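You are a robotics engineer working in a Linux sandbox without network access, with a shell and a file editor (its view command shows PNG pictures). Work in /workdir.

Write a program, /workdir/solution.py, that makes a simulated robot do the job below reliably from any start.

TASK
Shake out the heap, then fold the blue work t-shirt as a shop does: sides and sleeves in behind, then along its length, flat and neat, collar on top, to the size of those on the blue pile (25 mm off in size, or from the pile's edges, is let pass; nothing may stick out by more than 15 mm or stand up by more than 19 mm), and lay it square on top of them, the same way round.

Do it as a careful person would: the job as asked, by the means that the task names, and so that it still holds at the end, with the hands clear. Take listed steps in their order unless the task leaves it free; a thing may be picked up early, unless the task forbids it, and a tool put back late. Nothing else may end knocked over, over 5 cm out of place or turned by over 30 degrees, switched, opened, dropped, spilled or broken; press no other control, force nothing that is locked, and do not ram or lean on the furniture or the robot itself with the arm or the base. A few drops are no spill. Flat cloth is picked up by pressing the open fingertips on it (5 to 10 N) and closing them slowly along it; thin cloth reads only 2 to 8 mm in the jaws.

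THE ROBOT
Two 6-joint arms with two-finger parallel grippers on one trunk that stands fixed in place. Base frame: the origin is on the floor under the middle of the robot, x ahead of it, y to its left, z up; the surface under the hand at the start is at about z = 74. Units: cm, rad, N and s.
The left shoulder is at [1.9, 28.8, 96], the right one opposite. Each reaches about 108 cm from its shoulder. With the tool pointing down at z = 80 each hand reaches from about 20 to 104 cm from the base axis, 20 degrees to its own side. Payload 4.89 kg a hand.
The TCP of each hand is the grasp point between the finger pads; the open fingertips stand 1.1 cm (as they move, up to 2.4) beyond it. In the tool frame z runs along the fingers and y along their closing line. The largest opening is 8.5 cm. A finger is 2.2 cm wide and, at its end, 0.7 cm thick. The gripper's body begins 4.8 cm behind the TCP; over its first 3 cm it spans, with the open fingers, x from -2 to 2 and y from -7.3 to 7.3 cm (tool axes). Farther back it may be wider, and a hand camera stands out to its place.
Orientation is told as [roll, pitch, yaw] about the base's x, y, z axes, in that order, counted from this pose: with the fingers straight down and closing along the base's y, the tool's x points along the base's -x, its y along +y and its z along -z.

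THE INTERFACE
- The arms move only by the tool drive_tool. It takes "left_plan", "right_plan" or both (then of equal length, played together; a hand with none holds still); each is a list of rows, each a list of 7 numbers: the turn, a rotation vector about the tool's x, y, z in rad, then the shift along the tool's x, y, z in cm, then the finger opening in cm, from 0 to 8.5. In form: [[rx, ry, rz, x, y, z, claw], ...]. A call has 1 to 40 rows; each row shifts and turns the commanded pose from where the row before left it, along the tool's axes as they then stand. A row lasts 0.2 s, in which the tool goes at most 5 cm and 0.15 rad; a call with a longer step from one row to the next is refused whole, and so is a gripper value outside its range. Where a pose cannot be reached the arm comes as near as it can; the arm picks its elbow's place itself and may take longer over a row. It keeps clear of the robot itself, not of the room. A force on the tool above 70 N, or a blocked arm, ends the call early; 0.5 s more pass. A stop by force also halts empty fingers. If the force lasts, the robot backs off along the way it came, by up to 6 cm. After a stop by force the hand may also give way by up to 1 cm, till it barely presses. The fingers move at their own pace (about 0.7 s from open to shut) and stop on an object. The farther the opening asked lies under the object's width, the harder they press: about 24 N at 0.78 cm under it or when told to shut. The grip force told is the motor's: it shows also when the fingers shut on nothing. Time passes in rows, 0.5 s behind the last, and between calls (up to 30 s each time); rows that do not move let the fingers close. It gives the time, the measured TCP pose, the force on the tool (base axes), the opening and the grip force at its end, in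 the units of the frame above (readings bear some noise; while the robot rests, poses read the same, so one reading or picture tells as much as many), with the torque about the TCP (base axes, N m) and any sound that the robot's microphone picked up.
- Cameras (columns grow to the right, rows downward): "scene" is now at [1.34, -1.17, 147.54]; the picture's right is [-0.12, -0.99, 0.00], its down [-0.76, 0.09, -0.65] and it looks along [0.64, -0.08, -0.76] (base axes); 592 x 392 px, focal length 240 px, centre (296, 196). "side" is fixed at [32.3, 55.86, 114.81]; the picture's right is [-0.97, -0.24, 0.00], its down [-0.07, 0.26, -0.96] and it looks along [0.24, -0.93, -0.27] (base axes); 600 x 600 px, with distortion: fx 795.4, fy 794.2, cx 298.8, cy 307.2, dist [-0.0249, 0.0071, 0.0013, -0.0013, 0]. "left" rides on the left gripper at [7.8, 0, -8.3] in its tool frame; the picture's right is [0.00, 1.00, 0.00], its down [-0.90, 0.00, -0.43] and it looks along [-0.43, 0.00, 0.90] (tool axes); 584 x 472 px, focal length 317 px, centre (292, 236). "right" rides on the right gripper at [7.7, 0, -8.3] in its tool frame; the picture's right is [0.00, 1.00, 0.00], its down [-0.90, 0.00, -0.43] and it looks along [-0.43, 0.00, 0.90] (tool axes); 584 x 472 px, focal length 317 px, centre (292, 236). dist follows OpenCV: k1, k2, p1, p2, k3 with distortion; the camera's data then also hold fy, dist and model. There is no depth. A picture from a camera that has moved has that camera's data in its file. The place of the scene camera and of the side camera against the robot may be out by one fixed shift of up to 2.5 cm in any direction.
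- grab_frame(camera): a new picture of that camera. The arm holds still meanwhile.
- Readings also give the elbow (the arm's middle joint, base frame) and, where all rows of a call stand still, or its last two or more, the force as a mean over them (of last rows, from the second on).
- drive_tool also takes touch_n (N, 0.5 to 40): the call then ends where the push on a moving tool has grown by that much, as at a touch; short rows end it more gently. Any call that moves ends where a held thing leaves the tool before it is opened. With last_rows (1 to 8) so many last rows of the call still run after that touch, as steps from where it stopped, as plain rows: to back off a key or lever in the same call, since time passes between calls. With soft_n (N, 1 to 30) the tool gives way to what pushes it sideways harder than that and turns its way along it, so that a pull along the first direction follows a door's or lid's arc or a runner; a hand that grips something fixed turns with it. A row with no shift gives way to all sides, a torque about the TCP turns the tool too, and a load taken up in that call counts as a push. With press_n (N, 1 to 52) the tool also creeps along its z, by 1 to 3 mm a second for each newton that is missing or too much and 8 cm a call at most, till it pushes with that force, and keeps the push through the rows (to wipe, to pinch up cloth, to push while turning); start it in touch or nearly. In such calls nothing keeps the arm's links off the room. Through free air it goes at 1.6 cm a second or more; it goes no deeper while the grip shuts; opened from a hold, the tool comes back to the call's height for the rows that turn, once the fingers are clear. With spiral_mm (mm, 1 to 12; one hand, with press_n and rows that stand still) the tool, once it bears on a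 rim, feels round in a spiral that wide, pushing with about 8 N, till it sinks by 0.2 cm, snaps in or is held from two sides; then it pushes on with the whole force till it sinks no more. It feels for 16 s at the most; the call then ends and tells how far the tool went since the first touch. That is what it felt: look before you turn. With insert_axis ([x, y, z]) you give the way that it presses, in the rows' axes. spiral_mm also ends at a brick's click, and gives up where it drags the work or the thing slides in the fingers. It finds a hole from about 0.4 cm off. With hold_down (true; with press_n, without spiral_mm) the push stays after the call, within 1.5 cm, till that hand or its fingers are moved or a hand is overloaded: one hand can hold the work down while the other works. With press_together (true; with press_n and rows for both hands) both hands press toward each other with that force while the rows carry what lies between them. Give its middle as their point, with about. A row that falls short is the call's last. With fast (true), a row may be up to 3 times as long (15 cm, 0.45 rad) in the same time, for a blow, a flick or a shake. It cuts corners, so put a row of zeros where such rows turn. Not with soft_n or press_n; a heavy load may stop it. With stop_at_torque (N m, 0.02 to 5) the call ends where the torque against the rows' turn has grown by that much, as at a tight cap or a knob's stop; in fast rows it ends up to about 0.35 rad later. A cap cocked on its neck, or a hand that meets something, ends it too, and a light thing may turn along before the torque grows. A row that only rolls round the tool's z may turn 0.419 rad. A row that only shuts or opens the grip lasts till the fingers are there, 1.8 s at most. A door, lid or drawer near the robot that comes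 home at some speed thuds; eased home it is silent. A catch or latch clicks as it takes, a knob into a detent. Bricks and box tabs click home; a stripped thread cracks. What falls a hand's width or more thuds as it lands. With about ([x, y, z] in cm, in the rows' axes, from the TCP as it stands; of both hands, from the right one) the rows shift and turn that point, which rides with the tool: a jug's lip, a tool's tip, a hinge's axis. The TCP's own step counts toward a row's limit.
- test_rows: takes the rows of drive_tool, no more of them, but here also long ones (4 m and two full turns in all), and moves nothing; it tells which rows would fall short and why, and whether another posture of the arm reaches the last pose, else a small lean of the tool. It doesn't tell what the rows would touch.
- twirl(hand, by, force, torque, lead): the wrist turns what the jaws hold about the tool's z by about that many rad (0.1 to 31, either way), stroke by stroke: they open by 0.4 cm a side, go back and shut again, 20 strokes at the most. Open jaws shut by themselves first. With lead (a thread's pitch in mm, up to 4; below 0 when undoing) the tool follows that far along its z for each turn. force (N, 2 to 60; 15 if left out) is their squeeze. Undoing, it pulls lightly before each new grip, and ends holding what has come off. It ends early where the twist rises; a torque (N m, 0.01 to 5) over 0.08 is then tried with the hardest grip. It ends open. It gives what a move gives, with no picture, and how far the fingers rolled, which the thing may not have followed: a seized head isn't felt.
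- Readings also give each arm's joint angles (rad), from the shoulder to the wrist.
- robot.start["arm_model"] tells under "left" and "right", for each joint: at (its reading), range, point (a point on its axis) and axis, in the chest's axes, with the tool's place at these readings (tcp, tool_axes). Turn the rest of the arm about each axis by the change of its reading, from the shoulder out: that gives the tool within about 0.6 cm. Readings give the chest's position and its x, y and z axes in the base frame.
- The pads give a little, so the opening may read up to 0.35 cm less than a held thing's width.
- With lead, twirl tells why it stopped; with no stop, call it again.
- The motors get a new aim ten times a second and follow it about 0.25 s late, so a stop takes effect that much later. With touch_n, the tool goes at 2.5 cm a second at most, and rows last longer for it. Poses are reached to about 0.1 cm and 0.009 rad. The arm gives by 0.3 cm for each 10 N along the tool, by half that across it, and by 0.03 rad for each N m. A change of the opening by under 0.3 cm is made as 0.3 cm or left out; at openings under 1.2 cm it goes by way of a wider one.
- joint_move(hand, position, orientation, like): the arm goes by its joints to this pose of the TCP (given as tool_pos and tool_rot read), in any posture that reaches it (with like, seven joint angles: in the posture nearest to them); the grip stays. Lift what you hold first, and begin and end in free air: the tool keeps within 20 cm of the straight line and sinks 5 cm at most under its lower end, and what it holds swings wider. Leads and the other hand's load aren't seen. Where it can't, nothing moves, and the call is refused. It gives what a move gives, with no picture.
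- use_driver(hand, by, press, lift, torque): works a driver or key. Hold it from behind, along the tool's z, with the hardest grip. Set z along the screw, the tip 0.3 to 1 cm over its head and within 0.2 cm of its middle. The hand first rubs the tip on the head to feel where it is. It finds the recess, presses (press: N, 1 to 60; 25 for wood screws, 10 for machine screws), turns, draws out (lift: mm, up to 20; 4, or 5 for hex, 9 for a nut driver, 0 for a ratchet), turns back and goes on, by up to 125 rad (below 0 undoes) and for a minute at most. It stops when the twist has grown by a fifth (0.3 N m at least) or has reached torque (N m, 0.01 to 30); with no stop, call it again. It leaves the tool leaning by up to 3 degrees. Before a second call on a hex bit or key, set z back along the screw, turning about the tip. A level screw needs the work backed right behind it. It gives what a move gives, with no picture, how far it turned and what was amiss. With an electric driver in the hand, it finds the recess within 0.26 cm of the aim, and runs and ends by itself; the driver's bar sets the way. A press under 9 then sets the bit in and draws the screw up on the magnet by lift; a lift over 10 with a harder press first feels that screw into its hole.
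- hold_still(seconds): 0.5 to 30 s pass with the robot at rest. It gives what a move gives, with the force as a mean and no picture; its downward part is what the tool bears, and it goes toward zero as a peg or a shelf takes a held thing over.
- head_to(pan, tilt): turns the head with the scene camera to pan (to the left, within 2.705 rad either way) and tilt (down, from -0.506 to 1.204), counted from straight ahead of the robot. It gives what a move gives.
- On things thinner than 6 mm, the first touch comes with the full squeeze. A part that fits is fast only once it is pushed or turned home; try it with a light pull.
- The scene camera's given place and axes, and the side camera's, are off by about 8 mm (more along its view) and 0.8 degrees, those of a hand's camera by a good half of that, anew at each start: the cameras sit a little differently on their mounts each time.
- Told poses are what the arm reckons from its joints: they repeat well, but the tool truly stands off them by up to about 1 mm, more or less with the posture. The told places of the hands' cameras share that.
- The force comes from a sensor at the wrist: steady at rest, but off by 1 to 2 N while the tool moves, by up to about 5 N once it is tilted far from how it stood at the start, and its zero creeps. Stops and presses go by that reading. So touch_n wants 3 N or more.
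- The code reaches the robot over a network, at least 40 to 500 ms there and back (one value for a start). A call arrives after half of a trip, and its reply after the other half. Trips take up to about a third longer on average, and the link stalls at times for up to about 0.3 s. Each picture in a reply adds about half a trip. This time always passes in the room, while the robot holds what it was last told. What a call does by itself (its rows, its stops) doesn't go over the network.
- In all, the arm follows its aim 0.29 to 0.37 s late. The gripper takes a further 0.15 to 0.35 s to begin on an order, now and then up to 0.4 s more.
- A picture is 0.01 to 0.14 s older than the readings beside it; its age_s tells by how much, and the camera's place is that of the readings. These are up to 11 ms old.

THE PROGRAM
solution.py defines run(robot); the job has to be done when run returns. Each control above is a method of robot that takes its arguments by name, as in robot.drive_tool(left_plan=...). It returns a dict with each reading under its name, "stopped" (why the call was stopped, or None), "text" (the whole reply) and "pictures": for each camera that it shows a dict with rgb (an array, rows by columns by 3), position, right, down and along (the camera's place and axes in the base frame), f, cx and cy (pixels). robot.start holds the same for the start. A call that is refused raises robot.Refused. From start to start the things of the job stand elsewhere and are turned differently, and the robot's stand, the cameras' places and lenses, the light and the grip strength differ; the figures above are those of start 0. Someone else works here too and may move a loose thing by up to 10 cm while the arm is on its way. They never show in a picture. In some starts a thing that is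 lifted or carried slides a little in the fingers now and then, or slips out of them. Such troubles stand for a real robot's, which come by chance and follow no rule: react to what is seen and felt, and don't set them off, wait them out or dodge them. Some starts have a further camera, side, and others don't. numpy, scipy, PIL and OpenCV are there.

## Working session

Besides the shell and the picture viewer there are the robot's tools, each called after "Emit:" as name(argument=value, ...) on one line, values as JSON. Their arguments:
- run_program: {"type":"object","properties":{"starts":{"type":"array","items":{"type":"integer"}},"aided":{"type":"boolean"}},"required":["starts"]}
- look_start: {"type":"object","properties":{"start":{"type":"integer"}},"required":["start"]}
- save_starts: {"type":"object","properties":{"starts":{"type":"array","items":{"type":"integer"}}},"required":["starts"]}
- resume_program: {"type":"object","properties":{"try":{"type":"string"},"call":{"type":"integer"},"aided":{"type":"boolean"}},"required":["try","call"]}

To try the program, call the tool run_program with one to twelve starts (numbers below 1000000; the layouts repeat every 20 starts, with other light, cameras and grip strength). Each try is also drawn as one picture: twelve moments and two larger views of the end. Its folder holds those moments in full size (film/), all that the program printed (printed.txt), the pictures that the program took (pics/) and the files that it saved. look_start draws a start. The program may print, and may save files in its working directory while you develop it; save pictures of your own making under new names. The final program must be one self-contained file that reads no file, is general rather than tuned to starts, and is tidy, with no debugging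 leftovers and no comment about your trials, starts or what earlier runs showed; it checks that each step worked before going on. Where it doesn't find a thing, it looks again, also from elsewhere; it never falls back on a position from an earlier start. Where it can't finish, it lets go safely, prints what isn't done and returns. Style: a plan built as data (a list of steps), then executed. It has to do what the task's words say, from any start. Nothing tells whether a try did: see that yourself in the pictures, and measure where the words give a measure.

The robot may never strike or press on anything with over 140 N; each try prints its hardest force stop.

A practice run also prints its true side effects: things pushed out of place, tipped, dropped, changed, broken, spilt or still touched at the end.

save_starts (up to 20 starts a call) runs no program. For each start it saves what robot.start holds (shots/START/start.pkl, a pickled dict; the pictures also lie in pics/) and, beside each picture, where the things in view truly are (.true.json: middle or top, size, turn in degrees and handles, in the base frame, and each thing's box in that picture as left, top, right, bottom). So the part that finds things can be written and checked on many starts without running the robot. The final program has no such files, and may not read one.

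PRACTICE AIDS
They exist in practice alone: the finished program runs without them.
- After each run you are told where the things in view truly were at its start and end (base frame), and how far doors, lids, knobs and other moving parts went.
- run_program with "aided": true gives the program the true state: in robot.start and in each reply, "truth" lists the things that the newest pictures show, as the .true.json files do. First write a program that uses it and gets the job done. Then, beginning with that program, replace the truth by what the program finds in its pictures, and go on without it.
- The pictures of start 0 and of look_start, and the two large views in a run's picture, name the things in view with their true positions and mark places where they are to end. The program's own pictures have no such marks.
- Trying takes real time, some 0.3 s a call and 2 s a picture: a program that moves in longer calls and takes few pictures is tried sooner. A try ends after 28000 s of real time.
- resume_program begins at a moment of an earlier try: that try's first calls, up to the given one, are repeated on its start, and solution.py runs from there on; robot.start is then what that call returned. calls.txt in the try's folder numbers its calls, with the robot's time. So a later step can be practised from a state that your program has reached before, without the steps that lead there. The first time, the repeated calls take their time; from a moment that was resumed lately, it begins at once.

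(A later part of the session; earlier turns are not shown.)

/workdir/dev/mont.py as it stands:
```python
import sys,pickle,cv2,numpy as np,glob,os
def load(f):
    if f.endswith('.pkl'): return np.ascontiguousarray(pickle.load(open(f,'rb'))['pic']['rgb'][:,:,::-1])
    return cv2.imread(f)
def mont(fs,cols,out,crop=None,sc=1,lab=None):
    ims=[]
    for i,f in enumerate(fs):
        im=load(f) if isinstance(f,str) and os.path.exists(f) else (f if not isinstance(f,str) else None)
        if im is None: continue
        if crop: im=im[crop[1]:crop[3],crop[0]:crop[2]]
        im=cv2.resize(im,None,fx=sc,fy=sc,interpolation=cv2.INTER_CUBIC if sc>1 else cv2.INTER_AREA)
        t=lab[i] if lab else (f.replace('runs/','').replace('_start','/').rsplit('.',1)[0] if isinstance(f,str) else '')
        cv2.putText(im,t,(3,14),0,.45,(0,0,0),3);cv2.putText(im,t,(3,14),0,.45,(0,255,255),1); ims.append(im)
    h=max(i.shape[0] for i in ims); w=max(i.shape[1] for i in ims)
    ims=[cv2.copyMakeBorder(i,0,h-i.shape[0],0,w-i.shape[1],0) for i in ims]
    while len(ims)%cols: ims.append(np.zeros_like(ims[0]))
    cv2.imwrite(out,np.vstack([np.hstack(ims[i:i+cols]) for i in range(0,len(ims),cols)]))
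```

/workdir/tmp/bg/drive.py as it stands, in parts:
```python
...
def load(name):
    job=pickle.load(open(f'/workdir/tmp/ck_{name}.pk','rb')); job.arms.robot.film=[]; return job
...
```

```bash
cd /workdir; cat src/a_head.py src/b_see.py
```

```text
"""Shakes out a heaped t-shirt, folds it to the size of the pile beside it and lays it on that pile.

Lengths are in cm and angles in rad, in the robot's base frame. On a shirt, "along" counts from the
collar's points toward the hem and "across" from the middle line.
"""
from dataclasses import dataclass
from itertools import combinations
from typing import Callable

import cv2
import numpy as np
from numpy.lib.stride_tricks import sliding_window_view
from scipy import ndimage, optimize
from scipy.spatial.transform import Rotation

HANDS = ('left', 'right')
SIDE = {'left': 1, 'right': -1}
OTHER = {'left': 'right', 'right': 'left'}
BENCH_Z = 74.0
BENCH_X = (33.0, 108.0)
BENCH_Y = (-54.0, 70.0)
FINGERTIP = 2.4                                 # beyond the TCP, with the jaws shut


class Setback(Exception):
    """A step has not come off; the message says what was seen or felt."""


def expect(condition, otherwise):
    if not condition:
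        raise Setback(otherwise)


def size(v):
    return np.linalg.norm(v, axis=-1)


def unit(v):
    return np.asarray(v, float) / max(size(v), 1e-9)


def heading(angle):
    return np.array([np.cos(angle), np.sin(angle)])


def angle_of(v):
    return float(np.arctan2(v[1], v[0]))


def left_of(v):
    return np.array([-v[1], v[0]])


def nearest_angle(angle, middle, period=2 * np.pi):
    """The angle, give or take whole periods, that is nearest to middle."""
    return (angle - middle + period / 2) % period - period / 2 + middle


@dataclass
class Frame:
    """A place and a direction on the bench, with the length and width of what lies there."""
    origin: np.ndarray
    angle: float
    length: float = 0.0
    width: float = 0.0

    @property
    def axes(self):
        return np.array([heading(self.angle), left_of(heading(self.angle))])

    def at(self, along, across=0.0):
        return self.origin + np.array([along, across]) @ self.axes

    def local(self, points):
        return (points - self.origin) @ self.axes.T

    def covers(self, points, margin=0.0):
        offsets = np.abs(self.local(points) - [self.length / 2, 0])
        return (offsets < np.array([self.length, self.width]) / 2 + margin).all(-1)


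# ---------------------------------------------------------------- moving

DOWN = np.diag([-1.0, 1.0, -1.0])


def tool_axes(yaw, lean):
    """Tool axes for fingers turned by yaw, then tipped toward the horizontal vector lean."""
    return (Rotation.from_rotvec([lean[1], -lean[0], 0]) * Rotation.from_rotvec([0, 0, yaw])).as_matrix() @ DOWN


def arm_base(hand):
    return np.array([6.0, 42.0 * SIDE[hand]])


def arm_plane(hand, point, lean=(0, 0)):
    """The direction of the upright plane that an arm bends in, and how far out in it the wrist is."""
    wrist = np.asarray(point[:2]) - 24.2 * np.sin(size(lean)) * unit(lean) - arm_base(hand)
    aside = np.arcsin(min(13.3 / size(wrist), 1))
    return angle_of(wrist) + SIDE[hand] * aside, size(wrist) * np.cos(aside)


def stretch(hand, point, lean):
    """The distance from shoulder to wrist that a tool pose asks of an arm (81.7 cm is a straight arm)."""
    tilt = size(lean)
    direction, radius = arm_plane(hand, point, lean)
    tipped = np.arctan2(np.sin(tilt) * unit(lean) @ heading(direction), np.cos(tilt))
    return np.hypot(radius - 10 * np.cos(tipped), point[2] - 96 + 24.2 * np.cos(tilt) - 10 * np.sin(tipped))


def lean_for(hand, point, wish=(0, 0)):
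    """The lean nearest to wish that has a point in reach and keeps the wrist off the trunk and the walls."""
    out = np.asarray(point[:2]) - arm_base(hand)
    lean = np.array(wish, float)
    lean -= unit(out) * max(lean @ unit(out) - np.arcsin(np.clip((size(out) - 34) / 24.2, 0, 1)), 0)
    aside = point[1] * SIDE[hand] - (49 if hand == 'left' else 38)
    lean[1] = SIDE[hand] * max(lean[1] * SIDE[hand], min(aside / 22, 0.8))
    if stretch(hand, point, lean) <= 78.5:
        return lean
    leans = np.linspace(lean, unit(out) * 1.2, 41)
    return leans[np.argmin([max(stretch(hand, point, each), 78.5) for each in leans])]


def middle_yaw(hand, point, lean):
    """The yaw at which an arm's last joint is in the middle of its range."""
    tipped = Rotation.from_rotvec([lean[1], -lean[0], 0])
    normal = np.r_[left_of(heading(arm_plane(hand, point, lean)[0])), 0]
    return angle_of(np.cross(tipped.inv().apply(normal), [0, 0, 1]))


def within_reach(hand, point):
    """The point, drawn toward the arm's base as far as it must be."""
    out = np.r_[unit(np.asarray(point[:2]) - arm_base(hand)), 0]
    for _ in range(3):
        point = point - out * max(stretch(hand, point, lean_for(hand, point)) - 80.8, 0)
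    return point


def room_for(points):
    """How much room is left with each hand at its point on the bench; below 0 if they cannot both get there."""
    lines = [np.linspace(arm_base(h), points[h], 25) for h in HANDS]
    apart = size(lines[0][:, None] - lines[1][None]).min()
    return min(apart - 15, *(107 - size(points[h] - arm_base(h)) for h in HANDS))


def to(point=None, yaw=None, lean=None, claw=None, by=None):
    """One hand's aim. What is left out stays; at a new point the tool stands upright if it can."""
    return dict(point=point, yaw=yaw, lean=lean, claw=claw, by=by)


def to_tips(lean):
    """The way from the TCP to the shut fingertips."""
    return FINGERTIP * tool_axes(0, lean)[:, 2]


def tips_at(point, z, lean=(0, 0), **aim):
    """The aim that puts the shut fingertips at a point."""
    return to(np.r_[point, z] - to_tips(lean), lean=lean, **aim)


def parked(hand):
    return to([38, 46 if hand == 'left' else -38, 132], 0, claw=4)


def each(hands=HANDS, **aim):
    return {h: to(**aim) for h in hands}


class Arms:
    """Turns lists of waypoints into drive_tool rows. A waypoint is a dict: hand -> to(...), and
    optionally 'step' (cm a row) and 'rows' (at least so many)."""

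    def __init__(self, robot):
        self.robot, self.reading = robot, robot.start
        self.claw = {h: 0.0 if self.width(h) < 1.2 else min(self.width(h), 8.5) for h in HANDS}
        self.yaw = {h: 0.0 for h in HANDS}
        self.half_turn = {h: 0.0 for h in HANDS}
        self.mount_error = {h: np.zeros(6) for h in HANDS}

    def call(self, control, **arguments):
        reply = getattr(self.robot, control)(**arguments)
        if 'left_tool_pos' in reply:
            self.reading = reply
        return reply

    def picture(self, camera):
        return self.call('grab_frame', camera=camera)['pictures'][camera]

    def place(self, hand):
        return np.array(self.reading[hand + '_tool_pos'], float)

    def axes(self, hand):
        return Rotation.from_euler('xyz', self.reading[hand + '_tool_rot']).as_matrix() @ DOWN

    def tip(self, hand):
        return self.place(hand) + FINGERTIP * self.axes(hand)[:, 2]

    def width(self, hand):
        return self.reading[hand + '_grip_width']

    def holds(self, hand):
        return self.claw[hand] == 0 and self.width(hand) > 0.12

    def span(self):
        return size(self.place('left') - self.place('right'))

    def state(self, hand):
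        """x, y, z, yaw, lean x, lean y, claw."""
        axes = self.axes(hand)
        lean = unit(axes[:2, 2]) * np.arccos(np.clip(-axes[2, 2], -1, 1))
        upright = Rotation.from_rotvec([-lean[1], lean[0], 0]).as_matrix() @ axes
        return np.r_[self.place(hand), nearest_angle(angle_of(-upright[:2, 0]), self.yaw[hand]), lean, self.claw[hand]]

    def abreast(self, middle, z, span, angle=0.0, spin=np.pi / 2, inward=0.0, **way):
        """A waypoint for both hands, side by side across angle, with the fingers tipped inward. What they
        pinch trails behind them at spin 0, hangs at a quarter turn and lies ahead of them at a half turn."""
        line = Frame(np.asarray(middle, float), angle)
        return {**way, **{h: tips_at(line.at(0, SIDE[h] * span / 2), z - FINGERTIP, -SIDE[h] * inward * line.axes[1],
                                     yaw=angle - SIDE[h] * spin + self.half_turn[h]) for h in HANDS}}

    @staticmethod
    def _aim(hand, state, aim):
        state = state.copy()
        if aim['point'] is not None:
            state[:3], state[4:6] = aim['point'], 0
        if aim['by'] is not None:
            state[:3] += aim['by']
        for key, where in (('yaw', 3), ('lean', slice(4, 6)), ('claw', 6)):
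            if aim[key] is not None:
                state[where] = aim[key]
        if aim['point'] is not None or (aim['by'] is not None and size(aim['by']) > 1):
            wish, tips = state[4:6].copy(), state[:3] + to_tips(state[4:6])
            for _ in range(3):                  # a lean that has to change turns about the fingertips
                state[:3] = within_reach(hand, tips - to_tips(state[4:6]))
                state[4:6] = lean_for(hand, state[:3], wish)
            middle = middle_yaw(hand, state[:3], state[4:6])
            state[3] = np.clip(state[3], middle - 2.95, middle + 2.95)
        return state

    def _rows(self, hand, track):
        point, axes, rows = self.place(hand), self.axes(hand), []
        for state in track:
            new = tool_axes(state[3], state[4:6])
            row = np.r_[Rotation.from_matrix(axes.T @ new).as_rotvec(), axes.T @ (state[:3] - point), state[6]]
            rows.append(row.tolist())
            point, axes = state[:3], new
        self.yaw[hand], self.claw[hand] = track[-1][3], float(track[-1][6])
        return rows

    def withdrawn(self):
        """Waypoints that draw both hands out from under the shelf and park them."""
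        return [{h: to(by=[min(68 - self.place(h)[0], 0), 0, 2]) for h in HANDS}, {h: parked(h) for h in HANDS}]

    def move(self, waypoints, ease=1, **options):
        """Plays the waypoints, in fast rows unless options are given. Each change of speed is spread over
        ease rows, so that what hangs does not swing. Returns whether a touch ended it."""
        step, turn = (4.0, 0.12) if options else (11.0, 0.33)
        hands = [h for h in HANDS if any(h in way for way in waypoints)]
        now = {h: self.state(h) for h in hands}
        track = {h: [now[h]] * (ease - 1) for h in hands}
        for way in waypoints:
            aim = {h: self._aim(h, now[h], way.get(h, to())) for h in hands}
            changes = np.array([aim[h] - now[h] for h in hands])
            count = max(way.get('rows', 1), *size(changes[:, :3]) / way.get('step', step), *size(changes[:, 3:6]) / turn)
            for h in hands:
                states = np.linspace(now[h], aim[h], int(np.ceil(count - 1e-6)) + 1)[1:]
                states[:, 6] = aim[h][6]
                track[h] += list(states)
            now = aim
        track = {h: sliding_window_view(track[h] + [now[h]] * (ease - 1), ease, axis=0).mean(-1) for h in hands}
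        for first in range(0, len(track[hands[0]]), 40):
            part = {h: track[h][first:first + 40] for h in hands}
            plans = {h + '_plan': self._rows(h, part[h]) for h in hands}
            stopped = self.call('drive_tool', **plans, **(options or dict(fast=True)))['stopped']
            if stopped and 'touch_n' in options:
                return True
            expect(not stopped, stopped)
            for h in hands:
                expect(options or size(self.place(h) - part[h][-1][:3]) < 4, f'the {h} hand fell short of its aim')
        return False


# ---------------------------------------------------------------- seeing

PIXELS = 4.0                                    # of the plan view, per cm
CORNER = np.array([16.0, -64.0])                # base x, y of the plan view's first pixel
GRID = CORNER + np.stack(np.indices((392, 568)), -1) / PIXELS
NEAR_BENCH = (GRID > [BENCH_X[0] - 4, BENCH_Y[0] - 1]).all(-1) & (GRID < [BENCH_X[1] + 1, BENCH_Y[1]]).all(-1)
RIB_PITCH = 1.24
NECKLINE = np.array([(2.4, 0), (2.0, 4.0), (0.2, 7.9), (1.8, 9.7), (6.8, 21.0)])    # along, across


def project(picture, points):
    """The columns and rows at which a picture shows points in space."""
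    rays = points - picture['position']
    scale = picture['f'] / np.maximum(rays @ picture['along'], 1e-3)
    return np.array([picture['cx'] + scale * (rays @ picture['right']), picture['cy'] + scale * (rays @ picture['down'])])


def resample(pictures, points):
    """What the pictures show at a grid of points in space, blended, and where any of them shows it."""
    total, weights = np.zeros(points.shape), np.zeros(points.shape[:2])
    for picture in pictures:
        u, v = project(picture, points)
        rgb = np.ascontiguousarray(picture['rgb'])
        margin = np.min([u, rgb.shape[1] - 1 - u, v, picture.get('last_row', rgb.shape[0] - 1) - v], 0)
        weight = np.clip(margin / 25, 0, 1) ** 2
        total += weight[..., None] * cv2.remap(rgb, u.astype('f'), v.astype('f'), cv2.INTER_LINEAR)
        weights += weight
    return (total / np.maximum(weights, 1e-9)[..., None]).astype('f'), weights > 0


def plan_view(pictures, z):
    return resample(pictures, np.dstack([GRID, np.full(GRID.shape[:2], z)]))


def remounted(picture, error):
    """The picture with its camera shifted and turned along its own right, down and along axes."""
    axes = np.array([picture['right'], picture['down'], picture['along']]).T
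    right, down, along = (axes @ Rotation.from_rotvec(error[3:6]).as_matrix()).T
    return {**picture, 'position': picture['position'] + axes @ error[:3], 'right': right, 'down': down, 'along': along}


def camera_aim(camera_point, tilt, yaw=0.0):
    """The aim that puts a hand's camera at a point, looking down and by tilt ahead."""
    lean = heading(yaw) * (tilt - 0.444)
    return to(np.asarray(camera_point) - tool_axes(yaw, lean) @ [7.8, 0, -8.3], yaw, lean, 8.5)


def hand_picture(arms, hand):
    """A hand camera's picture, marked to be used only above the fingertips."""
    picture = remounted(arms.picture(hand), arms.mount_error[hand])
    picture['last_row'] = picture['cy'] + 0.12 * picture['f']
    return picture


def look_down(arms, over, tilts=(0.19, 0.72)):
    """Pictures from the left hand's camera, high over a point, with the right hand out of the way."""
    pictures = []
    for tilt in tilts:
        arms.move([dict(left=camera_aim([*over, 126], tilt), right=parked('right'))])
        pictures.append(hand_picture(arms, 'left'))
    return pictures


def blue(view):
    red, green, blue_ = cv2.GaussianBlur(view, (0, 0), 0.8).transpose(2, 0, 1)
    return ((blue_ - red) / (blue_ + red + 12) > 0.17) & (green < 150)


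def patches(mask):
    """A mask's separate patches with their holes filled, the largest first."""
    labels, count = ndimage.label(ndimage.binary_opening(mask, iterations=2))
    areas = np.bincount(labels.ravel(), minlength=count + 1)[1:]
    return [ndimage.binary_fill_holes(labels == 1 + k) for k in np.argsort(-areas)[:4] if areas[k] > 40 * PIXELS ** 2]


def depth_in(mask):
    """How many pixels inside a mask's outline each pixel lies; below 0 outside."""
    return ndimage.distance_transform_edt(mask) - ndimage.distance_transform_edt(~mask)


def area(mask):
    return mask.sum() / PIXELS ** 2


def polygon(mask, tolerance):
    """The corners of a mask's outline, counter-clockwise."""
    contours, _ = cv2.findContours(mask.astype('u1'), cv2.RETR_EXTERNAL, cv2.CHAIN_APPROX_NONE)
    corners = CORNER + cv2.approxPolyDP(max(contours, key=len), tolerance * PIXELS, True)[:, 0, ::-1] / PIXELS
    return corners if cv2.contourArea(corners.astype('f'), True) > 0 else corners[::-1]


def box_round(mask, angle=0.0, trim=0.6):
    """The snuggest rectangle round a mask, but for stray bits, lying roughly along angle."""
    points, boxes = GRID[mask][::3], []
    for turn in angle + np.radians(np.arange(-40, 40, 0.5)):
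        box = Frame(np.zeros(2), turn)
        low, high = np.percentile(box.local(points), [trim, 100 - trim], axis=0)
        length, width = (high - low) / (1 - trim / 50)
        boxes.append(Frame(box.at(*(low + high) / 2 - [length / 2, 0]), turn, length, width))
    return min(boxes, key=lambda box: box.length * box.width)


def fit_neck(mask, guess, half_width, turn):
    """Fits the line of collar and shoulders to a mask's outline. Returns its frame and mean misfit."""
    across = np.arange(-half_width, half_width + 0.1, 0.5)
    line = np.c_[np.interp(np.abs(across), NECKLINE[:, 1], NECKLINE[:, 0]), across]
    inside = depth_in(mask) / PIXELS

    def frame(shift):
        return Frame(guess.at(*shift[:2]), guess.angle + turn * shift[2])

    def misfit(shift):
        neck = frame(shift)
        return ndimage.map_coordinates(inside, ((neck.origin + line @ neck.axes - CORNER) * PIXELS).T, order=1)

    fits = [optimize.least_squares(misfit, [0, shift, 0], loss='soft_l1', f_scale=0.4, diff_step=1e-3, max_nfev=25)
            for shift in (-6, -3, 0.1, 3, 6)]
    best = min(fits, key=lambda fit: fit.cost)
    return frame(best.x), np.abs(best.fun).mean()


def rib_directions(view, mask):
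    """The knit's ribs run from collar to hem. Gives their direction, doubled, as a complex number up to 1."""
    def smooth(image, cm):
        return cv2.GaussianBlur(image.astype('f'), (0, 0), cm * PIXELS)

    inner = ndimage.binary_erosion(mask & blue(view), iterations=2)
    grey = np.log(view.sum(2) + 30)
    grey = np.clip(grey - smooth(grey * inner, 0.6) / (smooth(inner, 0.6) + 1e-3), -0.03, 0.03) * inner
    places, total, weights = np.stack(np.indices(mask.shape), -1) / PIXELS, 0, 1e-30
    for angle in np.radians(np.arange(0, 180, 10)):
        phase = (places @ left_of(heading(angle))).astype('f') * (2 * np.pi / RIB_PITCH)
        weight = (smooth(grey * np.cos(phase), 1.5) ** 2 + smooth(grey * np.sin(phase), 1.5) ** 2).astype(float) ** 2
        total, weights = total + weight * np.exp(2j * angle), weights + weight
    return total / weights * inner


def bite_at(mask, corner, depth=1.4):
    """Where to pinch a corner of the cloth."""
    cloth = GRID[mask]
    near = cloth[size(cloth - corner) < size(cloth - corner).min() + 6]
    close = near[size(near - corner) < size(near - corner).min() + 2.5]
    tip = close[np.argmax(close @ (corner - near.mean(0)))]
    return tip + depth * unit(near[size(near - tip) < 4].mean(0) - tip)


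def corner_pairs(view, mask, just_held):
    """Pairs of outline corners, best first, by how likely they are the hem's ends or the two sleeves:
    sharp corners on a line across the ribs, best of all with a straight edge of the hem's length between."""
    cloth, ribs = GRID[mask], rib_directions(view, mask)[mask]
    corners = polygon(mask, 1.3)
    sharpness = [1 - (size(cloth - corner) < 6).sum() / (np.pi * (6 * PIXELS) ** 2 / 2) for corner in corners]
    pairs = []
    for i, j in combinations([k for k, sharp in enumerate(sharpness) if sharp > 0.22], 2):
        ends = corners[[i, j]]
        length = size(ends[1] - ends[0])
        chord = Frame(ends[0], angle_of(ends[1] - ends[0]), length, 12)
        band = chord.covers(cloth)
        if length < 30 or band.sum() < 3 * length * PIXELS ** 2:
            continue
        crossing = -(ribs[band] * np.exp(-2j * chord.angle)).real.sum() / max(np.count_nonzero(ribs[band]), 1)
        bulge = min(np.abs(chord.local(part)[:, 1]).max() for part in (corners[i:j + 1], np.r_[corners[j:], corners[:i + 1]]))
        hem = (crossing > 0.35) * np.clip(2 - bulge / 3, 0, 1) * np.clip(1.3 - abs(length - 47) / 12, 0, 1)
        again = just_held is not None and size(ends[:, None] - just_held[None]).min(1).max() < 12
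        pairs.append((crossing + hem + min(sharpness[i], 0.5) + min(sharpness[j], 0.5) + length / 200 - 1.5 * again, ends))
    return sorted(pairs, key=lambda pair: -pair[0])


def edge(frame, mask, along, side):
    """How far out from the middle line the cloth reaches, on one side."""
    local = frame.local(GRID[mask])
    across = np.sort(side * local[np.abs(local[:, 0] - along) < 1, 1])
    return across[-4] if len(across) > 8 else 0.0


def far_end(frame, mask, across, half_width=1.5):
    """How far along the cloth reaches, in one lane."""
    local = frame.local(GRID[mask])
    along = np.sort(local[np.abs(local[:, 1] - across) < half_width, 0])
    return along[-int(4 * half_width)] if len(along) > 8 * half_width else 0.0
```

```bash
cd /workdir; cat src/hooks.py; cat mk.sh; cat runs/018_start4/log.txt | tail -60; ls runs/018_start4; python - <<'E'
import pickle,glob
for r in ('017_start4','018_start4'):
  for f in sorted(glob.glob(f'runs/{r}/p*.pkl')):
    d=pickle.load(open(f,'rb'))
    t=d.get('truth') if isinstance(d,dict) else None
    if t: print(f,[(x.get('name'),x.get('middle') or x.get('top'),x.get('turn')) for x in t if 'blue' in str(x.get('name'))])
E
```

```text
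# ---- practice-only logging
import time as _time, pickle as _pickle, traceback as _tb
_LOG=open('log.txt','w'); _TXT=open('texts.txt','w'); np.set_printoptions(legacy='1.25')
def _f(x):
    if isinstance(x,Frame): return f'F({x.origin[0]:.1f},{x.origin[1]:.1f},{np.degrees(x.angle):.1f}deg,{x.length:.1f}x{x.width:.1f})'
    if isinstance(x,np.ndarray): return str(np.round(x,1).tolist()).replace(' ','')
    if isinstance(x,(tuple,list)): return '('+','.join(map(_f,x))+')'
    if isinstance(x,dict): return _f(list(x.values()))
    return str(round(x,2)) if isinstance(x,float) else str(x)
def log(*a): print(*map(_f,a),file=_LOG,flush=True)
class _Stop(BaseException): pass
_S=dict(n=0,truth='',t0=None,cap=1e9,last=None,step='',stop_at=())
_call=Arms.call
def _logged(s,name,**k):
    t=_time.time(); t0=s.reading['t']
    if _S['t0'] is None: _S['t0']=t0
    o=_call(s,name,**k); _S['n']+=1; L=s.reading; n=_S['n']
    tr=[x for x in (o.get('truth') or []) if x.get('name','').startswith('blue')]
    if name=='grab_frame':
        _pickle.dump({'pic':o['pictures'][k['camera']],'truth':o.get('truth'),'mount':s.mount_error.get(k['camera'])},open(f'p{n:03d}.pkl','wb'))
        if tr:
            x=str([tr[0][a] for a in ('top_z','own_corners','neck','lies_open')]).replace(' ',''); _S['last']=tr[0]
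            if x!=_S['truth']: log(f'#{n} pic',k['camera'],x)
            _S['truth']=x
        return o
    extra=[l[:150] for l in o.get('text','').split('\n') if 'reach' in l or 'short' in l or 'sound' in l]
    log(f"#{n} t={L['t']} dt={L['t']-t0:.1f} n={max([len(v) for a,v in k.items() if a.endswith('plan')]+[0])} r={_time.time()-t:.0f}", *[f"|{np.round(L[h+'_tool_pos'],1).tolist()} w={L[h+'_grip_width']} F={np.round(L[h+'_wrist_force']).astype(int).tolist()}".replace(', ',',') for h in HANDS],(o.get('stopped') or '')[:90],*extra)
    _TXT.write(f'#{n} {name} '+o.get('text','')+'\n'); _TXT.flush()
    if _S['step'] in _S.get('film',()) and name=='drive_tool' and (min(L[h+'_tool_pos'][2] for h in HANDS)<100 or any(s.holds(h) for h in HANDS)):
        for c in _S['cams']+['scene']*(_S['step']=='lay_on_pile')+list(HANDS)*('press_n' in k and _S.get('close',0)): cv2.imwrite(f's{n:03d}_{c}.jpg',s.robot.grab_frame(camera=c)['pictures'][c]['rgb'][:,:,::-1])
    return o
Arms.call=_logged
def keep(name,view,mask=None,marks=()):
    _pickle.dump({'view':np.ascontiguousarray(np.clip(view[:,:,::-1],0,255).astype('u1')),'mask':mask,'marks':marks,'truth':_S['last']},open(f"v{_S['n']:03d}_{name}.pkl",'wb'))
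def _wrap(name,after):
    f=globals()[name]
    def g(*a,**k):
        r=f(*a,**k); after(r,*a,**k); return r
    globals()[name]=g
_wrap('survey',lambda r,job,*a,**k:keep(_S['step'],*r))
_wrap('see_pile',lambda r,job,p:log('  pile',r,job.pile_z))
_wrap('calibrate',lambda r,job:log('  mount',job.arms.mount_error['left']*[10,10,10,1000,1000,1000]))
def _hung(r,job):
    log('  hang',r,job.arms.span(),'print',job.print_seen)
    if not r[1] and job.arms.reading['t']-_S['t0']>_S['cap']: log('CAP'); raise _Stop()
_wrap('hang',_hung)
_wrap('hanging_view',lambda r,arms,top:(log('  hangs',float(np.nanmax(r[2][r[1]]))),cv2.imwrite(f"h{_S['n']:03d}.jpg",r[0][:,::-1,::-1].astype('u1'))))
_wrap('shirt_in',lambda r,job,p,*a:(keep('scene',*r),log('  edges',[(round(edge(job.shirt,r[1],v,1),1),round(edge(job.shirt,r[1],v,-1),1)) for v in (7,11,18,26,34,42,50,58,64)])) if _S['step']=='fold_sides' and len(p)==1 else 0)
_wrap('fit_neck',lambda r,*a,**k:log('  neck',r))
_wrap('collar_frame',lambda r,m,a:log('  collar',r,[(round(edge(r[0],m,v,1),1),round(edge(r[0],m,v,-1),1)) for v in range(6,int(r[0].length),6)]))
_wrap('corner_pairs',lambda r,*a:log('  pairs',r[:3]))
_pinch=pinch
def pinch(arms,grips,**k):
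    log('  pinch',list(grips),grips); _pinch(arms,grips,**k)
def _step(step):
    do=step.do; tag=step.tag=do.__name__
    def g(job):
        t=job.arms.reading['t']-(_S['t0'] or 0)
        if t>_S['cap'] and tag in ('shake_out','take_hem'): log('CAP'); raise _Stop()
        _S['step']=tag; log('STEP',tag,job.shirt)
        try: do(job)
        except Setback as e:
            log('SETBACK',tag,e)
            if any(w in str(e) for w in _S.get('go_on',())) and 23<job.shirt.width<36 and (job.shirt.length>64 if tag=='fold_sides' else 30<job.shirt.length<42): return
            if tag in _S['stop_at']: raise _Stop()
            raise
        finally:
            if tag=='fold_length' and _S.get('profile') and job.shirt.length<50: job.arms.move([dict(left=camera_aim([job.shirt.at(18)[0],job.shirt.at(18)[1]+40,86],1.3,-1.57))]); job.arms.picture('left'); job.arms.move([dict(left=to(by=[0,0,25]))])
        if tag=='lay_on_pile': _final(job)
    step.do=g
def _side(job):
    P=job.pile; job.arms.move([dict(left=camera_aim([P.at(P.length/2)[0],4,84],1.35,1.57))]); job.arms.picture('left')
def _final(job):
    arms,P=job.arms,job.pile
    def top():
        pics=look_down(arms,P.at(P.length/2),(0.02,0.5))
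        keep('pile',plan_view(pics,job.pile_z+1.8)[0],None,[[P.at(a,c) for a,c in ((0,-P.width/2),(0,P.width/2),(P.length,P.width/2),(P.length,-P.width/2))]])
    top(); _side(job)
    if not _S.get('press'): return
    arms.move([dict(left=to(by=[0,0,15]))])
    for a,c in ((P.length-2.5,P.width/2-2.5),(P.length-2.5,0),(P.length-2.5,2.5-P.width/2)):
        X=P.at(a,c); lean=lean_for('left',[*X,82])
        arms.move([dict(left=tips_at(X,job.pile_z+9,lean,yaw=0,claw=2.0)),dict(left=to(by=[0,0,-4]))])
        arms.move([dict(left=to(by=[0,0,-6]),step=1)],touch_n=12); arms.move([dict(left=to(by=[0,0,9]))]); arms.picture('left')
    top(); _side(job)


for _s in PLAN: _step(_s)
_run=run
def run(robot):
    _S['cams']=['side' if 'side' in robot.start.get('pictures',()) else 'scene']
    if _S.get('variants'):
        k=int(np.argmin([size(np.array(p)-robot.start['left_tool_pos']) for p,_ in _S['variants']])); TUNE.update(_S['variants'][k][1]); log('VARIANT',str(_S['variants'][k][1]))
    if _S.get('resume'):
        name,pile,z,mount,angle=_S['resume']
        def setup(job):
            job.pile,job.pile_z=Frame(np.array(pile[:2]),np.radians(pile[2]),*pile[3:]),z; job.arms.mount_error['left']=np.array(mount)/[10,10,10,1000,1000,1000]
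            _S['step']='setup'; _,cloth=survey(job,BENCH_Z+(0.7 if name=='fold_length' else 1.3)); job.shirt=collar_frame(cloth,angle)[0]
        PLAN[:]=[Step('setup',setup,'setup')]+PLAN[[s.tag for s in PLAN].index(name):]
    try: _run(robot)
    except _Stop: pass
    except Exception: log('CRASH',_tb.format_exc()); raise
#!/bin/bash
# usage: mk.sh [extra python lines for practice]
cd /workdir; cat src/a_head.py src/b_see.py src/c_job.py > src/final.py; cat src/final.py src/hooks.py > solution.py; for l in "$@"; do echo "$l" >> solution.py; done
#1 t=294.6 dt=2.1 n=6 r=2 |[57.8,-9.0,115.8] w=8.53 F=[0,0,0] |[38.1,-38.0,132.1] w=4.05 F=[0,0,0] 
#2 pic left [78.4,[[101.2,-0.1,75.6],[102.5,-10.1,76.4],[46.8,-14.4,76.1],[44.8,-4.4,75.7]],[35.8,-9.4,74.2],0.55]
#3 t=297.1 dt=2.5 n=2 r=2 |[63.0,-8.9,120.1] w=8.53 F=[1,0,0] |[38.0,-38.0,132.0] w=4.05 F=[0,0,0] 
  neck (F(33.9,-9.6,3.4deg,0.0x0.0),0.2)
  collar (F(33.9,-8.9,3.4deg,68.7x28.3),0.2) ((14.3,14.2),(14.5,14.3),(14.4,14.2),(14.3,14.0),(14.2,14.2),(14.1,14.1),(13.9,14.1),(13.8,14.0),(13.9,13.8),(13.6,13.9),(13.0,13.6))
STEP fold_length F(33.9,-8.9,3.4deg,68.7x28.3)
#5 t=301.8 dt=4.7 n=17 r=9 |[38.6,6.3,77.4] w=4.05 F=[0,0,0] |[40.6,-23.5,77.5] w=4.05 F=[2,2,0] 
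#6 t=309.6 dt=7.8 n=9 r=68 |[38.7,3.4,76.6] w=0.4 F=[0,1,3] |[40.4,-20.5,76.7] w=0.47 F=[2,2,4] 
#7 t=314.2 dt=4.6 n=13 r=54 |[35.6,4.5,84.8] w=0.4 F=[-1,0,0] |[37.6,-21.9,84.9] w=0.45 F=[2,2,0] 
#8 t=317.2 dt=3.0 n=9 r=28 |[71.2,7.0,82.7] w=0.4 F=[0,0,-1] |[72.8,-20.0,82.9] w=0.45 F=[2,2,0] 
#9 t=319.9 dt=2.7 n=7 r=28 |[91.2,7.8,78.6] w=0.4 F=[-1,0,0] |[92.7,-18.6,78.6] w=0.45 F=[1,2,0] 
#10 t=325.6 dt=5.7 n=15 r=27 |[38.2,46.0,132.1] w=4.0 F=[0,0,0] |[38.2,-38.1,132.2] w=4.05 F=[0,1,0] 
#11 t=328.6 dt=3.0 n=6 r=4 |[58.4,-8.7,116.0] w=8.53 F=[0,0,-1] |[38.0,-38.0,132.0] w=4.05 F=[0,0,0] 
#12 pic left [78.2,[[89.7,-1.8,74.6],[91.2,-9.6,75.5],[75.8,-13.6,75.5],[75.5,-1.0,74.9]],[94.4,-6.5,74.6],0.29]
#13 t=331.1 dt=2.5 n=2 r=4 |[62.8,-9.1,120.1] w=8.53 F=[0,0,0] |[38.0,-38.1,132.0] w=4.05 F=[0,0,0] 
  neck (F(95.6,-7.2,184.9deg,0.0x0.0),0.46)
  collar (F(95.3,-4.5,184.9deg,35.0x28.9),0.46) ((14.3,14.4),(14.4,14.4),(14.4,14.4),(14.2,14.4),(14.4,14.7))
#15 t=333.9 dt=2.8 n=6 r=4 |[77.5,22.5,86.4] w=8.53 F=[0,0,0] |[38.0,-38.1,132.0] w=4.05 F=[0,0,0] 
#17 t=335.9 dt=2.0 n=3 r=2 |[77.5,22.3,111.4] w=8.53 F=[-1,1,0] |[38.0,-38.1,132.0] w=4.05 F=[1,0,0] 
STEP lay_on_pile F(95.3,-4.5,184.9deg,35.0x28.9)
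#18 t=338.9 dt=3.0 n=6 r=4 |[38.1,46.3,132.1] w=4.05 F=[0,0,0] |[38.0,-38.1,132.0] w=4.05 F=[0,0,0] 
  pinch (right) (([61.6,3.0],-1.48))
#19 t=341.6 dt=2.7 n=9 r=9 |[38.2,46.2,132.1] w=4.05 F=[0,0,0] |[61.5,3.0,77.4] w=5.05 F=[0,0,0] 
#20 t=345.0 dt=3.4 n=8 r=44 |[38.2,46.2,132.1] w=4.05 F=[0,0,0] |[61.4,3.0,77.2] w=0.68 F=[-1,-1,7] 
#21 t=348.9 dt=3.9 n=12 r=50 |[81.7,8.7,77.5] w=5.05 F=[0,0,0] |[61.5,3.0,77.2] w=0.65 F=[-1,-1,8] 
#22 t=353.3 dt=4.4 n=9 r=35 |[82.0,6.1,77.2] w=0.68 F=[0,0,4] |[61.5,3.0,77.2] w=0.65 F=[-1,-1,8] 
#23 t=357.3 dt=4.0 n=13 r=35 |[71.8,32.0,86.0] w=0.65 F=[0,0,0] |[52.3,24.7,85.3] w=0.65 F=[2,2,0] 
#24 t=361.4 dt=4.1 n=13 r=63 |[62.1,56.4,82.0] w=0.65 F=[0,-2,1] |[43.4,47.8,81.6] w=0.65 F=[4,0,5] 
#25 t=366.3 dt=4.9 n=10 r=37 |[61.3,58.5,94.2] w=3.52 F=[0,0,0] |[45.2,-0.1,109.6] w=3.52 F=[0,1,0] 
#26 t=368.7 dt=2.4 n=5 r=2 |[64.5,43.9,115.2] w=8.53 F=[-1,0,-1] |[38.1,-37.8,132.3] w=4.0 F=[0,0,0] 
#27 pic left [82.3,[[70.7,53.4,78.6],[74.1,44.8,79.0],[60.1,36.6,78.2],[57.3,49.3,78.7]],[76.0,49.4,78.1],0.28]
#28 t=370.3 dt=1.6 n=2 r=1 |[69.1,44.0,118.2] w=8.53 F=[0,0,-1] |[38.0,-38.0,132.0] w=4.0 F=[0,0,0] 
#30 t=372.8 dt=2.5 n=6 r=2 |[61.1,15.3,84.9] w=8.53 F=[1,-1,1] |[38.0,-38.1,131.9] w=4.0 F=[0,0,0] 
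#32 t=375.7 dt=2.9 n=6 r=2 |[38.0,46.1,131.9] w=4.05 F=[0,-1,0] |[38.0,-37.9,132.0] w=4.0 F=[0,0,-1] 
calls.txt
film
film.png
log.txt
p002.pkl
p004.pkl
p012.pkl
p014.pkl
p016.pkl
p027.pkl
p029.pkl
p031.pkl
pics
printed.txt
s005_scene.jpg
s006_scene.jpg
s007_scene.jpg
s008_scene.jpg
s009_scene.jpg
s015_scene.jpg
s019_scene.jpg
s020_scene.jpg
s021_scene.jpg
s022_scene.jpg
s023_scene.jpg
s024_scene.jpg
s025_scene.jpg
s030_scene.jpg
solution.py
texts.txt
v004_setup.pkl
v014_fold_length.pkl
v029_pile.pkl
runs/017_start4/p002.pkl [('blue work t-shirt', None, None)]
runs/017_start4/p004.pkl [('blue work t-shirt', None, None)]
runs/017_start4/p012.pkl [('blue work t-shirt', None, None)]
runs/017_start4/p014.pkl [('blue work t-shirt', None, None)]
runs/017_start4/p016.pkl [('blue work t-shirt', None, None)]
runs/017_start4/p027.pkl [('blue work t-shirt', None, None)]
runs/017_start4/p029.pkl [('blue work t-shirt', None, None)]
runs/017_start4/p031.pkl [('blue work t-shirt', None, None)]
runs/018_start4/p002.pkl [('blue work t-shirt', None, None)]
runs/018_start4/p004.pkl [('blue work t-shirt', None, None)]
runs/018_start4/p012.pkl [('blue work t-shirt', None, None)]
runs/018_start4/p014.pkl [('blue work t-shirt', None, None)]
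runs/018_start4/p016.pkl [('blue work t-shirt', None, None)]
runs/018_start4/p027.pkl [('blue work t-shirt', None, None)]
runs/018_start4/p029.pkl [('blue work t-shirt', None, None)]
runs/018_start4/p031.pkl [('blue work t-shirt', None, None)]
```

```bash
cd /workdir; python - <<'E'
import pickle,glob
for r,ns in (('018_start4',(2,27,29)),('017_start4',(27,))):
  for n in ns:
    d=pickle.load(open(f'runs/{r}/p{n:03d}.pkl','rb'))
    print(r,n)
    for x in d['truth']: print('  ',x)
E
cat runs/018_start4/printed.txt; cat tmp/show.py; cat dev/zoom.py; cat runs/017_start4/log.txt | tail -18
```

```text
018_start4 2
   {'name': 'blue work t-shirt', 'centre': [66.2, -6.9, 74.7], 'corners': [[103.3, -18.2, 74.5], [101.8, 8.3, 75.2], [36.7, 5.3, 75.1], [37.8, -22.6, 74.6]], 'top_z': 78.4, 'own_corners': [[101.2, -0.1, 75.6], [102.5, -10.1, 76.4], [46.8, -14.4, 76.1], [44.8, -4.4, 75.7]], 'lies_open': 0.55, 'neck': [35.8, -9.4, 74.2]}
018_start4 27
   {'name': 'blue work t-shirt', 'centre': [58.8, 44.5, 78.5], 'corners': [[78.6, 37.0, 76.7], [69.6, 62.6, 79.9], [39.7, 52.8, 79.9], [48.7, 26.6, 75.9]], 'top_z': 82.3, 'own_corners': [[70.7, 53.4, 78.6], [74.1, 44.8, 79.0], [60.1, 36.6, 78.2], [57.3, 49.3, 78.7]], 'lies_open': 0.28, 'neck': [76.0, 49.4, 78.1]}
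   {'name': 'folded work t-shirt', 'centre': [58.0, 52.3, 76.9], 'size': [28.6, 37.2, 2.0], 'yaw': -72.0, 'tilt': 0, 'foot_top_z': [76.0, 77.9]}
   {'name': 'folded work t-shirt', 'centre': [58.2, 50.7, 74.9], 'size': [28.6, 37.2, 2.0], 'yaw': -75.0, 'tilt': 0, 'foot_top_z': [73.6, 76.2]}
018_start4 29
   {'name': 'blue work t-shirt', 'centre': [58.8, 44.5, 78.5], 'corners': [[78.6, 37.0, 76.7], [69.6, 62.6, 79.9], [39.7, 52.8, 79.9], [48.7, 26.6, 75.9]], 'top_z': 82.3, 'own_corners': [[70.7, 53.4, 78.6], [74.1, 44.8, 79.0], [60.1, 36.6, 78.2], [57.3, 49.3, 78.7]], 'lies_open': 0.28, 'neck': [76.0, 49.4, 78.1]}
   {'name': 'folded work t-shirt', 'centre': [58.0, 52.3, 76.9], 'size': [28.6, 37.2, 2.0], 'yaw': -72.0, 'tilt': 0, 'foot_top_z': [76.0, 77.9]}
017_start4 27
   {'name': 'blue work t-shirt', 'centre': [55.4, 40.1, 78.4], 'corners': [[74.8, 30.5, 75.0], [67.7, 64.3, 77.1], [38.1, 51.3, 79.8], [43.8, 24.6, 77.7]], 'top_z': 83.2, 'own_corners': [[60.4, 35.9, 80.0], [64.2, 32.1, 76.6], [62.3, 18.7, 74.7], [65.2, 53.4, 78.4]], 'lies_open': 0.38, 'neck': [75.0, 48.9, 78.1]}
   {'name': 'folded work t-shirt', 'centre': [60.4, 46.2, 76.9], 'size': [28.6, 37.2, 2.0], 'yaw': -78.0, 'tilt': 0, 'foot_top_z': [76.0, 77.9]}
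The shirt lies folded on the pile.
import sys,glob,re; sys.path.insert(0,'/workdir/dev')
from zoom import *
from mont import *
r=sys.argv[1]; R=f'/workdir/runs/{r}/'
P=Frame(np.array([78.2,49.2]),np.radians(197),36.3,27.3)
ims=[]
for f in sorted(glob.glob(R+'s*_scene.jpg'))[2:-1]:
    n=int(f[-13:-10])
    if len(sys.argv)>2 and n not in eval(sys.argv[2]): continue
    ims.append(cv2.resize(load(f)[60:360,80:400],None,fx=1.4,fy=1.4,interpolation=cv2.INTER_CUBIC))
for f in sorted(glob.glob(R+'v*_fold_length.pkl')):
    n=int(f.split('/')[-1][1:4]); ims.append(zoom(r,(n-2,n),x=(52,102),y=(-32,20),z=76,k=8.4)); ims.append(load(R+f'p{n+2:03d}.pkl')[:420,68:516])
for f in sorted(glob.glob(R+'v*_pile.pkl')):
    n=int(f.split('/')[-1][1:4]); k=8.4; a=inframe(r,(n-2,n),P,80.5,k=k,al=(-6,44),ac=(-24,26))
    cv2.rectangle(a,(int((24-14.3)*k),int(5.6*k)),(int((24+14.3)*k),int(42.8*k)),(0,200,0),1); ims.append(a); ims.append(load(R+f'p{n+2:03d}.pkl')[:420,68:516])
mont(ims,4,'/workdir/tmp/a.png')
import sys,pickle,glob; sys.path.insert(0,'/workdir/src'); sys.path.insert(0,'/workdir/dev')
from final import *
from mont import mont
def zoom(run,ns,x=(30,106),y=(-42,26),z=75,k=9,gain=2.2):
    ps=[]
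    for n in ns:
        d=pickle.load(open(glob.glob(f'/workdir/runs/{run}/p{n:03d}.pkl')[0],'rb')); p=d['pic']
        if d.get('mount') is not None: p=remounted(p,d['mount'])
        if p['f']>300 and p['f']<400: p['last_row']=p['cy']+.12*p['f']
        ps.append(p)
    X,Y=np.meshgrid(np.arange(x[1],x[0],-1/k),np.arange(y[1],y[0],-1/k),indexing='ij')
    v,ok=resample(ps,np.dstack([X,Y,X*0+z])); b=blue(v); g=v.mean(2); m=np.median(g[b])
    im=np.where(b[...,None],np.clip(128+(g-m)/m*128*gain,0,255)[...,None]*[1,.95,.85],v[...,::-1]).astype('u1').copy()
    for a in range(30,110,10): cv2.putText(im,f'-{a}',(0,int((x[1]-a)*k)+3),0,.4,(0,0,200),1)
    for a in range(-50,80,10): cv2.putText(im,f'|{a}',(int((y[1]-a)*k)-1,im.shape[0]-3),0,.4,(0,0,200),1)
    return im

def inframe(run,ns,F,z,k=14,al=(-4,42),ac=(-20,20),gain=2.2):
    ps=[]
    for n in ns:
        d=pickle.load(open(f'/workdir/runs/{run}/p{n:03d}.pkl','rb')); p=d['pic']
        if d.get('mount') is not None: p=remounted(p,d['mount'])
        p['last_row']=p['cy']+.12*p['f']; ps.append(p)
    A,C=np.meshgrid(np.arange(al[0],al[1],1/k),np.arange(ac[0],ac[1],1/k),indexing='ij')
    P=F.origin+np.dstack([A,C])@F.axes
    v,ok=resample(ps,np.dstack([P,A*0+z])); b=blue(v); g=v.mean(2); m=np.median(g[b])
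    im=np.where(b[...,None],np.clip(128+(g-m)/m*128*gain,0,255)[...,None]*[1,.95,.85],v[...,::-1]).astype('u1').copy()
    for a in range(0,al[1],5): cv2.putText(im,f'-{a}',(0,int((a-al[0])*k)+3),0,.4,(0,0,200),1)
    for a in range(-15,20,5): cv2.putText(im,f'|{a}',(int((a-ac[0])*k)-1,im.shape[0]-3),0,.4,(0,0,200),1)
    return im
SETBACK fold_length the folded shirt is not the size of the pile
#15 t=333.6 dt=2.5 n=6 r=3 |[69.2,22.7,86.6] w=8.53 F=[-1,0,-1] |[38.0,-37.9,132.0] w=4.05 F=[0,0,0] 
#17 t=335.6 dt=2.0 n=3 r=2 |[69.1,22.5,111.6] w=8.53 F=[-1,0,0] |[38.0,-38.0,132.0] w=4.05 F=[0,0,0] 
STEP lay_on_pile F(86.9,-5.9,180.4deg,38.9x33.4)
#18 t=337.7 dt=2.1 n=6 r=3 |[38.1,46.2,131.9] w=4.05 F=[0,0,0] |[38.0,-38.0,132.0] w=4.05 F=[0,0,0] 
  pinch (right) (([49.6,6.1],-1.56))
#19 t=340.4 dt=2.7 n=9 r=10 |[38.1,46.2,131.9] w=4.05 F=[0,0,0] |[49.6,6.1,77.6] w=5.05 F=[0,0,0] 
#20 t=348.1 dt=7.7 n=8 r=121 |[38.1,46.2,132.0] w=4.05 F=[0,0,0] |[49.6,6.2,77.2] w=0.8 F=[-2,-1,8] 
#21 t=352.5 dt=4.4 n=12 r=42 |[75.8,10.3,77.4] w=5.05 F=[0,0,1] |[49.6,6.2,77.2] w=0.75 F=[0,0,7] 
#22 t=358.5 dt=6.0 n=9 r=87 |[75.8,7.6,76.9] w=0.45 F=[-1,1,2] |[49.6,6.2,77.2] w=0.75 F=[0,0,7] 
#23 t=363.1 dt=4.6 n=13 r=52 |[69.6,36.8,88.0] w=0.45 F=[0,-1,-1] |[44.3,28.9,87.2] w=0.68 F=[2,2,0] 
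#24 t=366.5 dt=3.4 n=10 r=48 |[64.7,58.8,81.7] w=0.45 F=[0,-2,1] |[40.8,48.9,81.5] w=0.68 F=[3,0,5] 
#25 t=371.7 dt=5.2 n=10 r=48 |[64.0,61.1,93.9] w=3.52 F=[0,-1,0] |[45.1,0.2,109.9] w=3.48 F=[0,0,0] 
#26 t=374.1 dt=2.4 n=5 r=2 |[64.5,43.9,115.2] w=8.47 F=[-1,0,-1] |[38.0,-37.9,132.0] w=4.0 F=[0,0,0] 
#27 pic left [83.2,[[60.4,35.9,80.0],[64.2,32.1,76.6],[62.3,18.7,74.7],[65.2,53.4,78.4]],[75.0,48.9,78.1],0.38]
#28 t=375.5 dt=1.4 n=2 r=1 |[69.0,43.9,118.2] w=8.47 F=[0,0,0] |[38.1,-38.1,132.1] w=4.0 F=[0,0,0] 
#30 t=378.2 dt=2.7 n=6 r=2 |[61.1,15.4,84.9] w=8.47 F=[1,-1,1] |[38.1,-38.1,132.0] w=4.0 F=[0,0,0] 
#32 t=381.4 dt=3.2 n=6 r=2 |[37.9,46.0,132.0] w=4.0 F=[0,0,0] |[38.0,-38.0,132.0] w=4.0 F=[0,0,0] 
```

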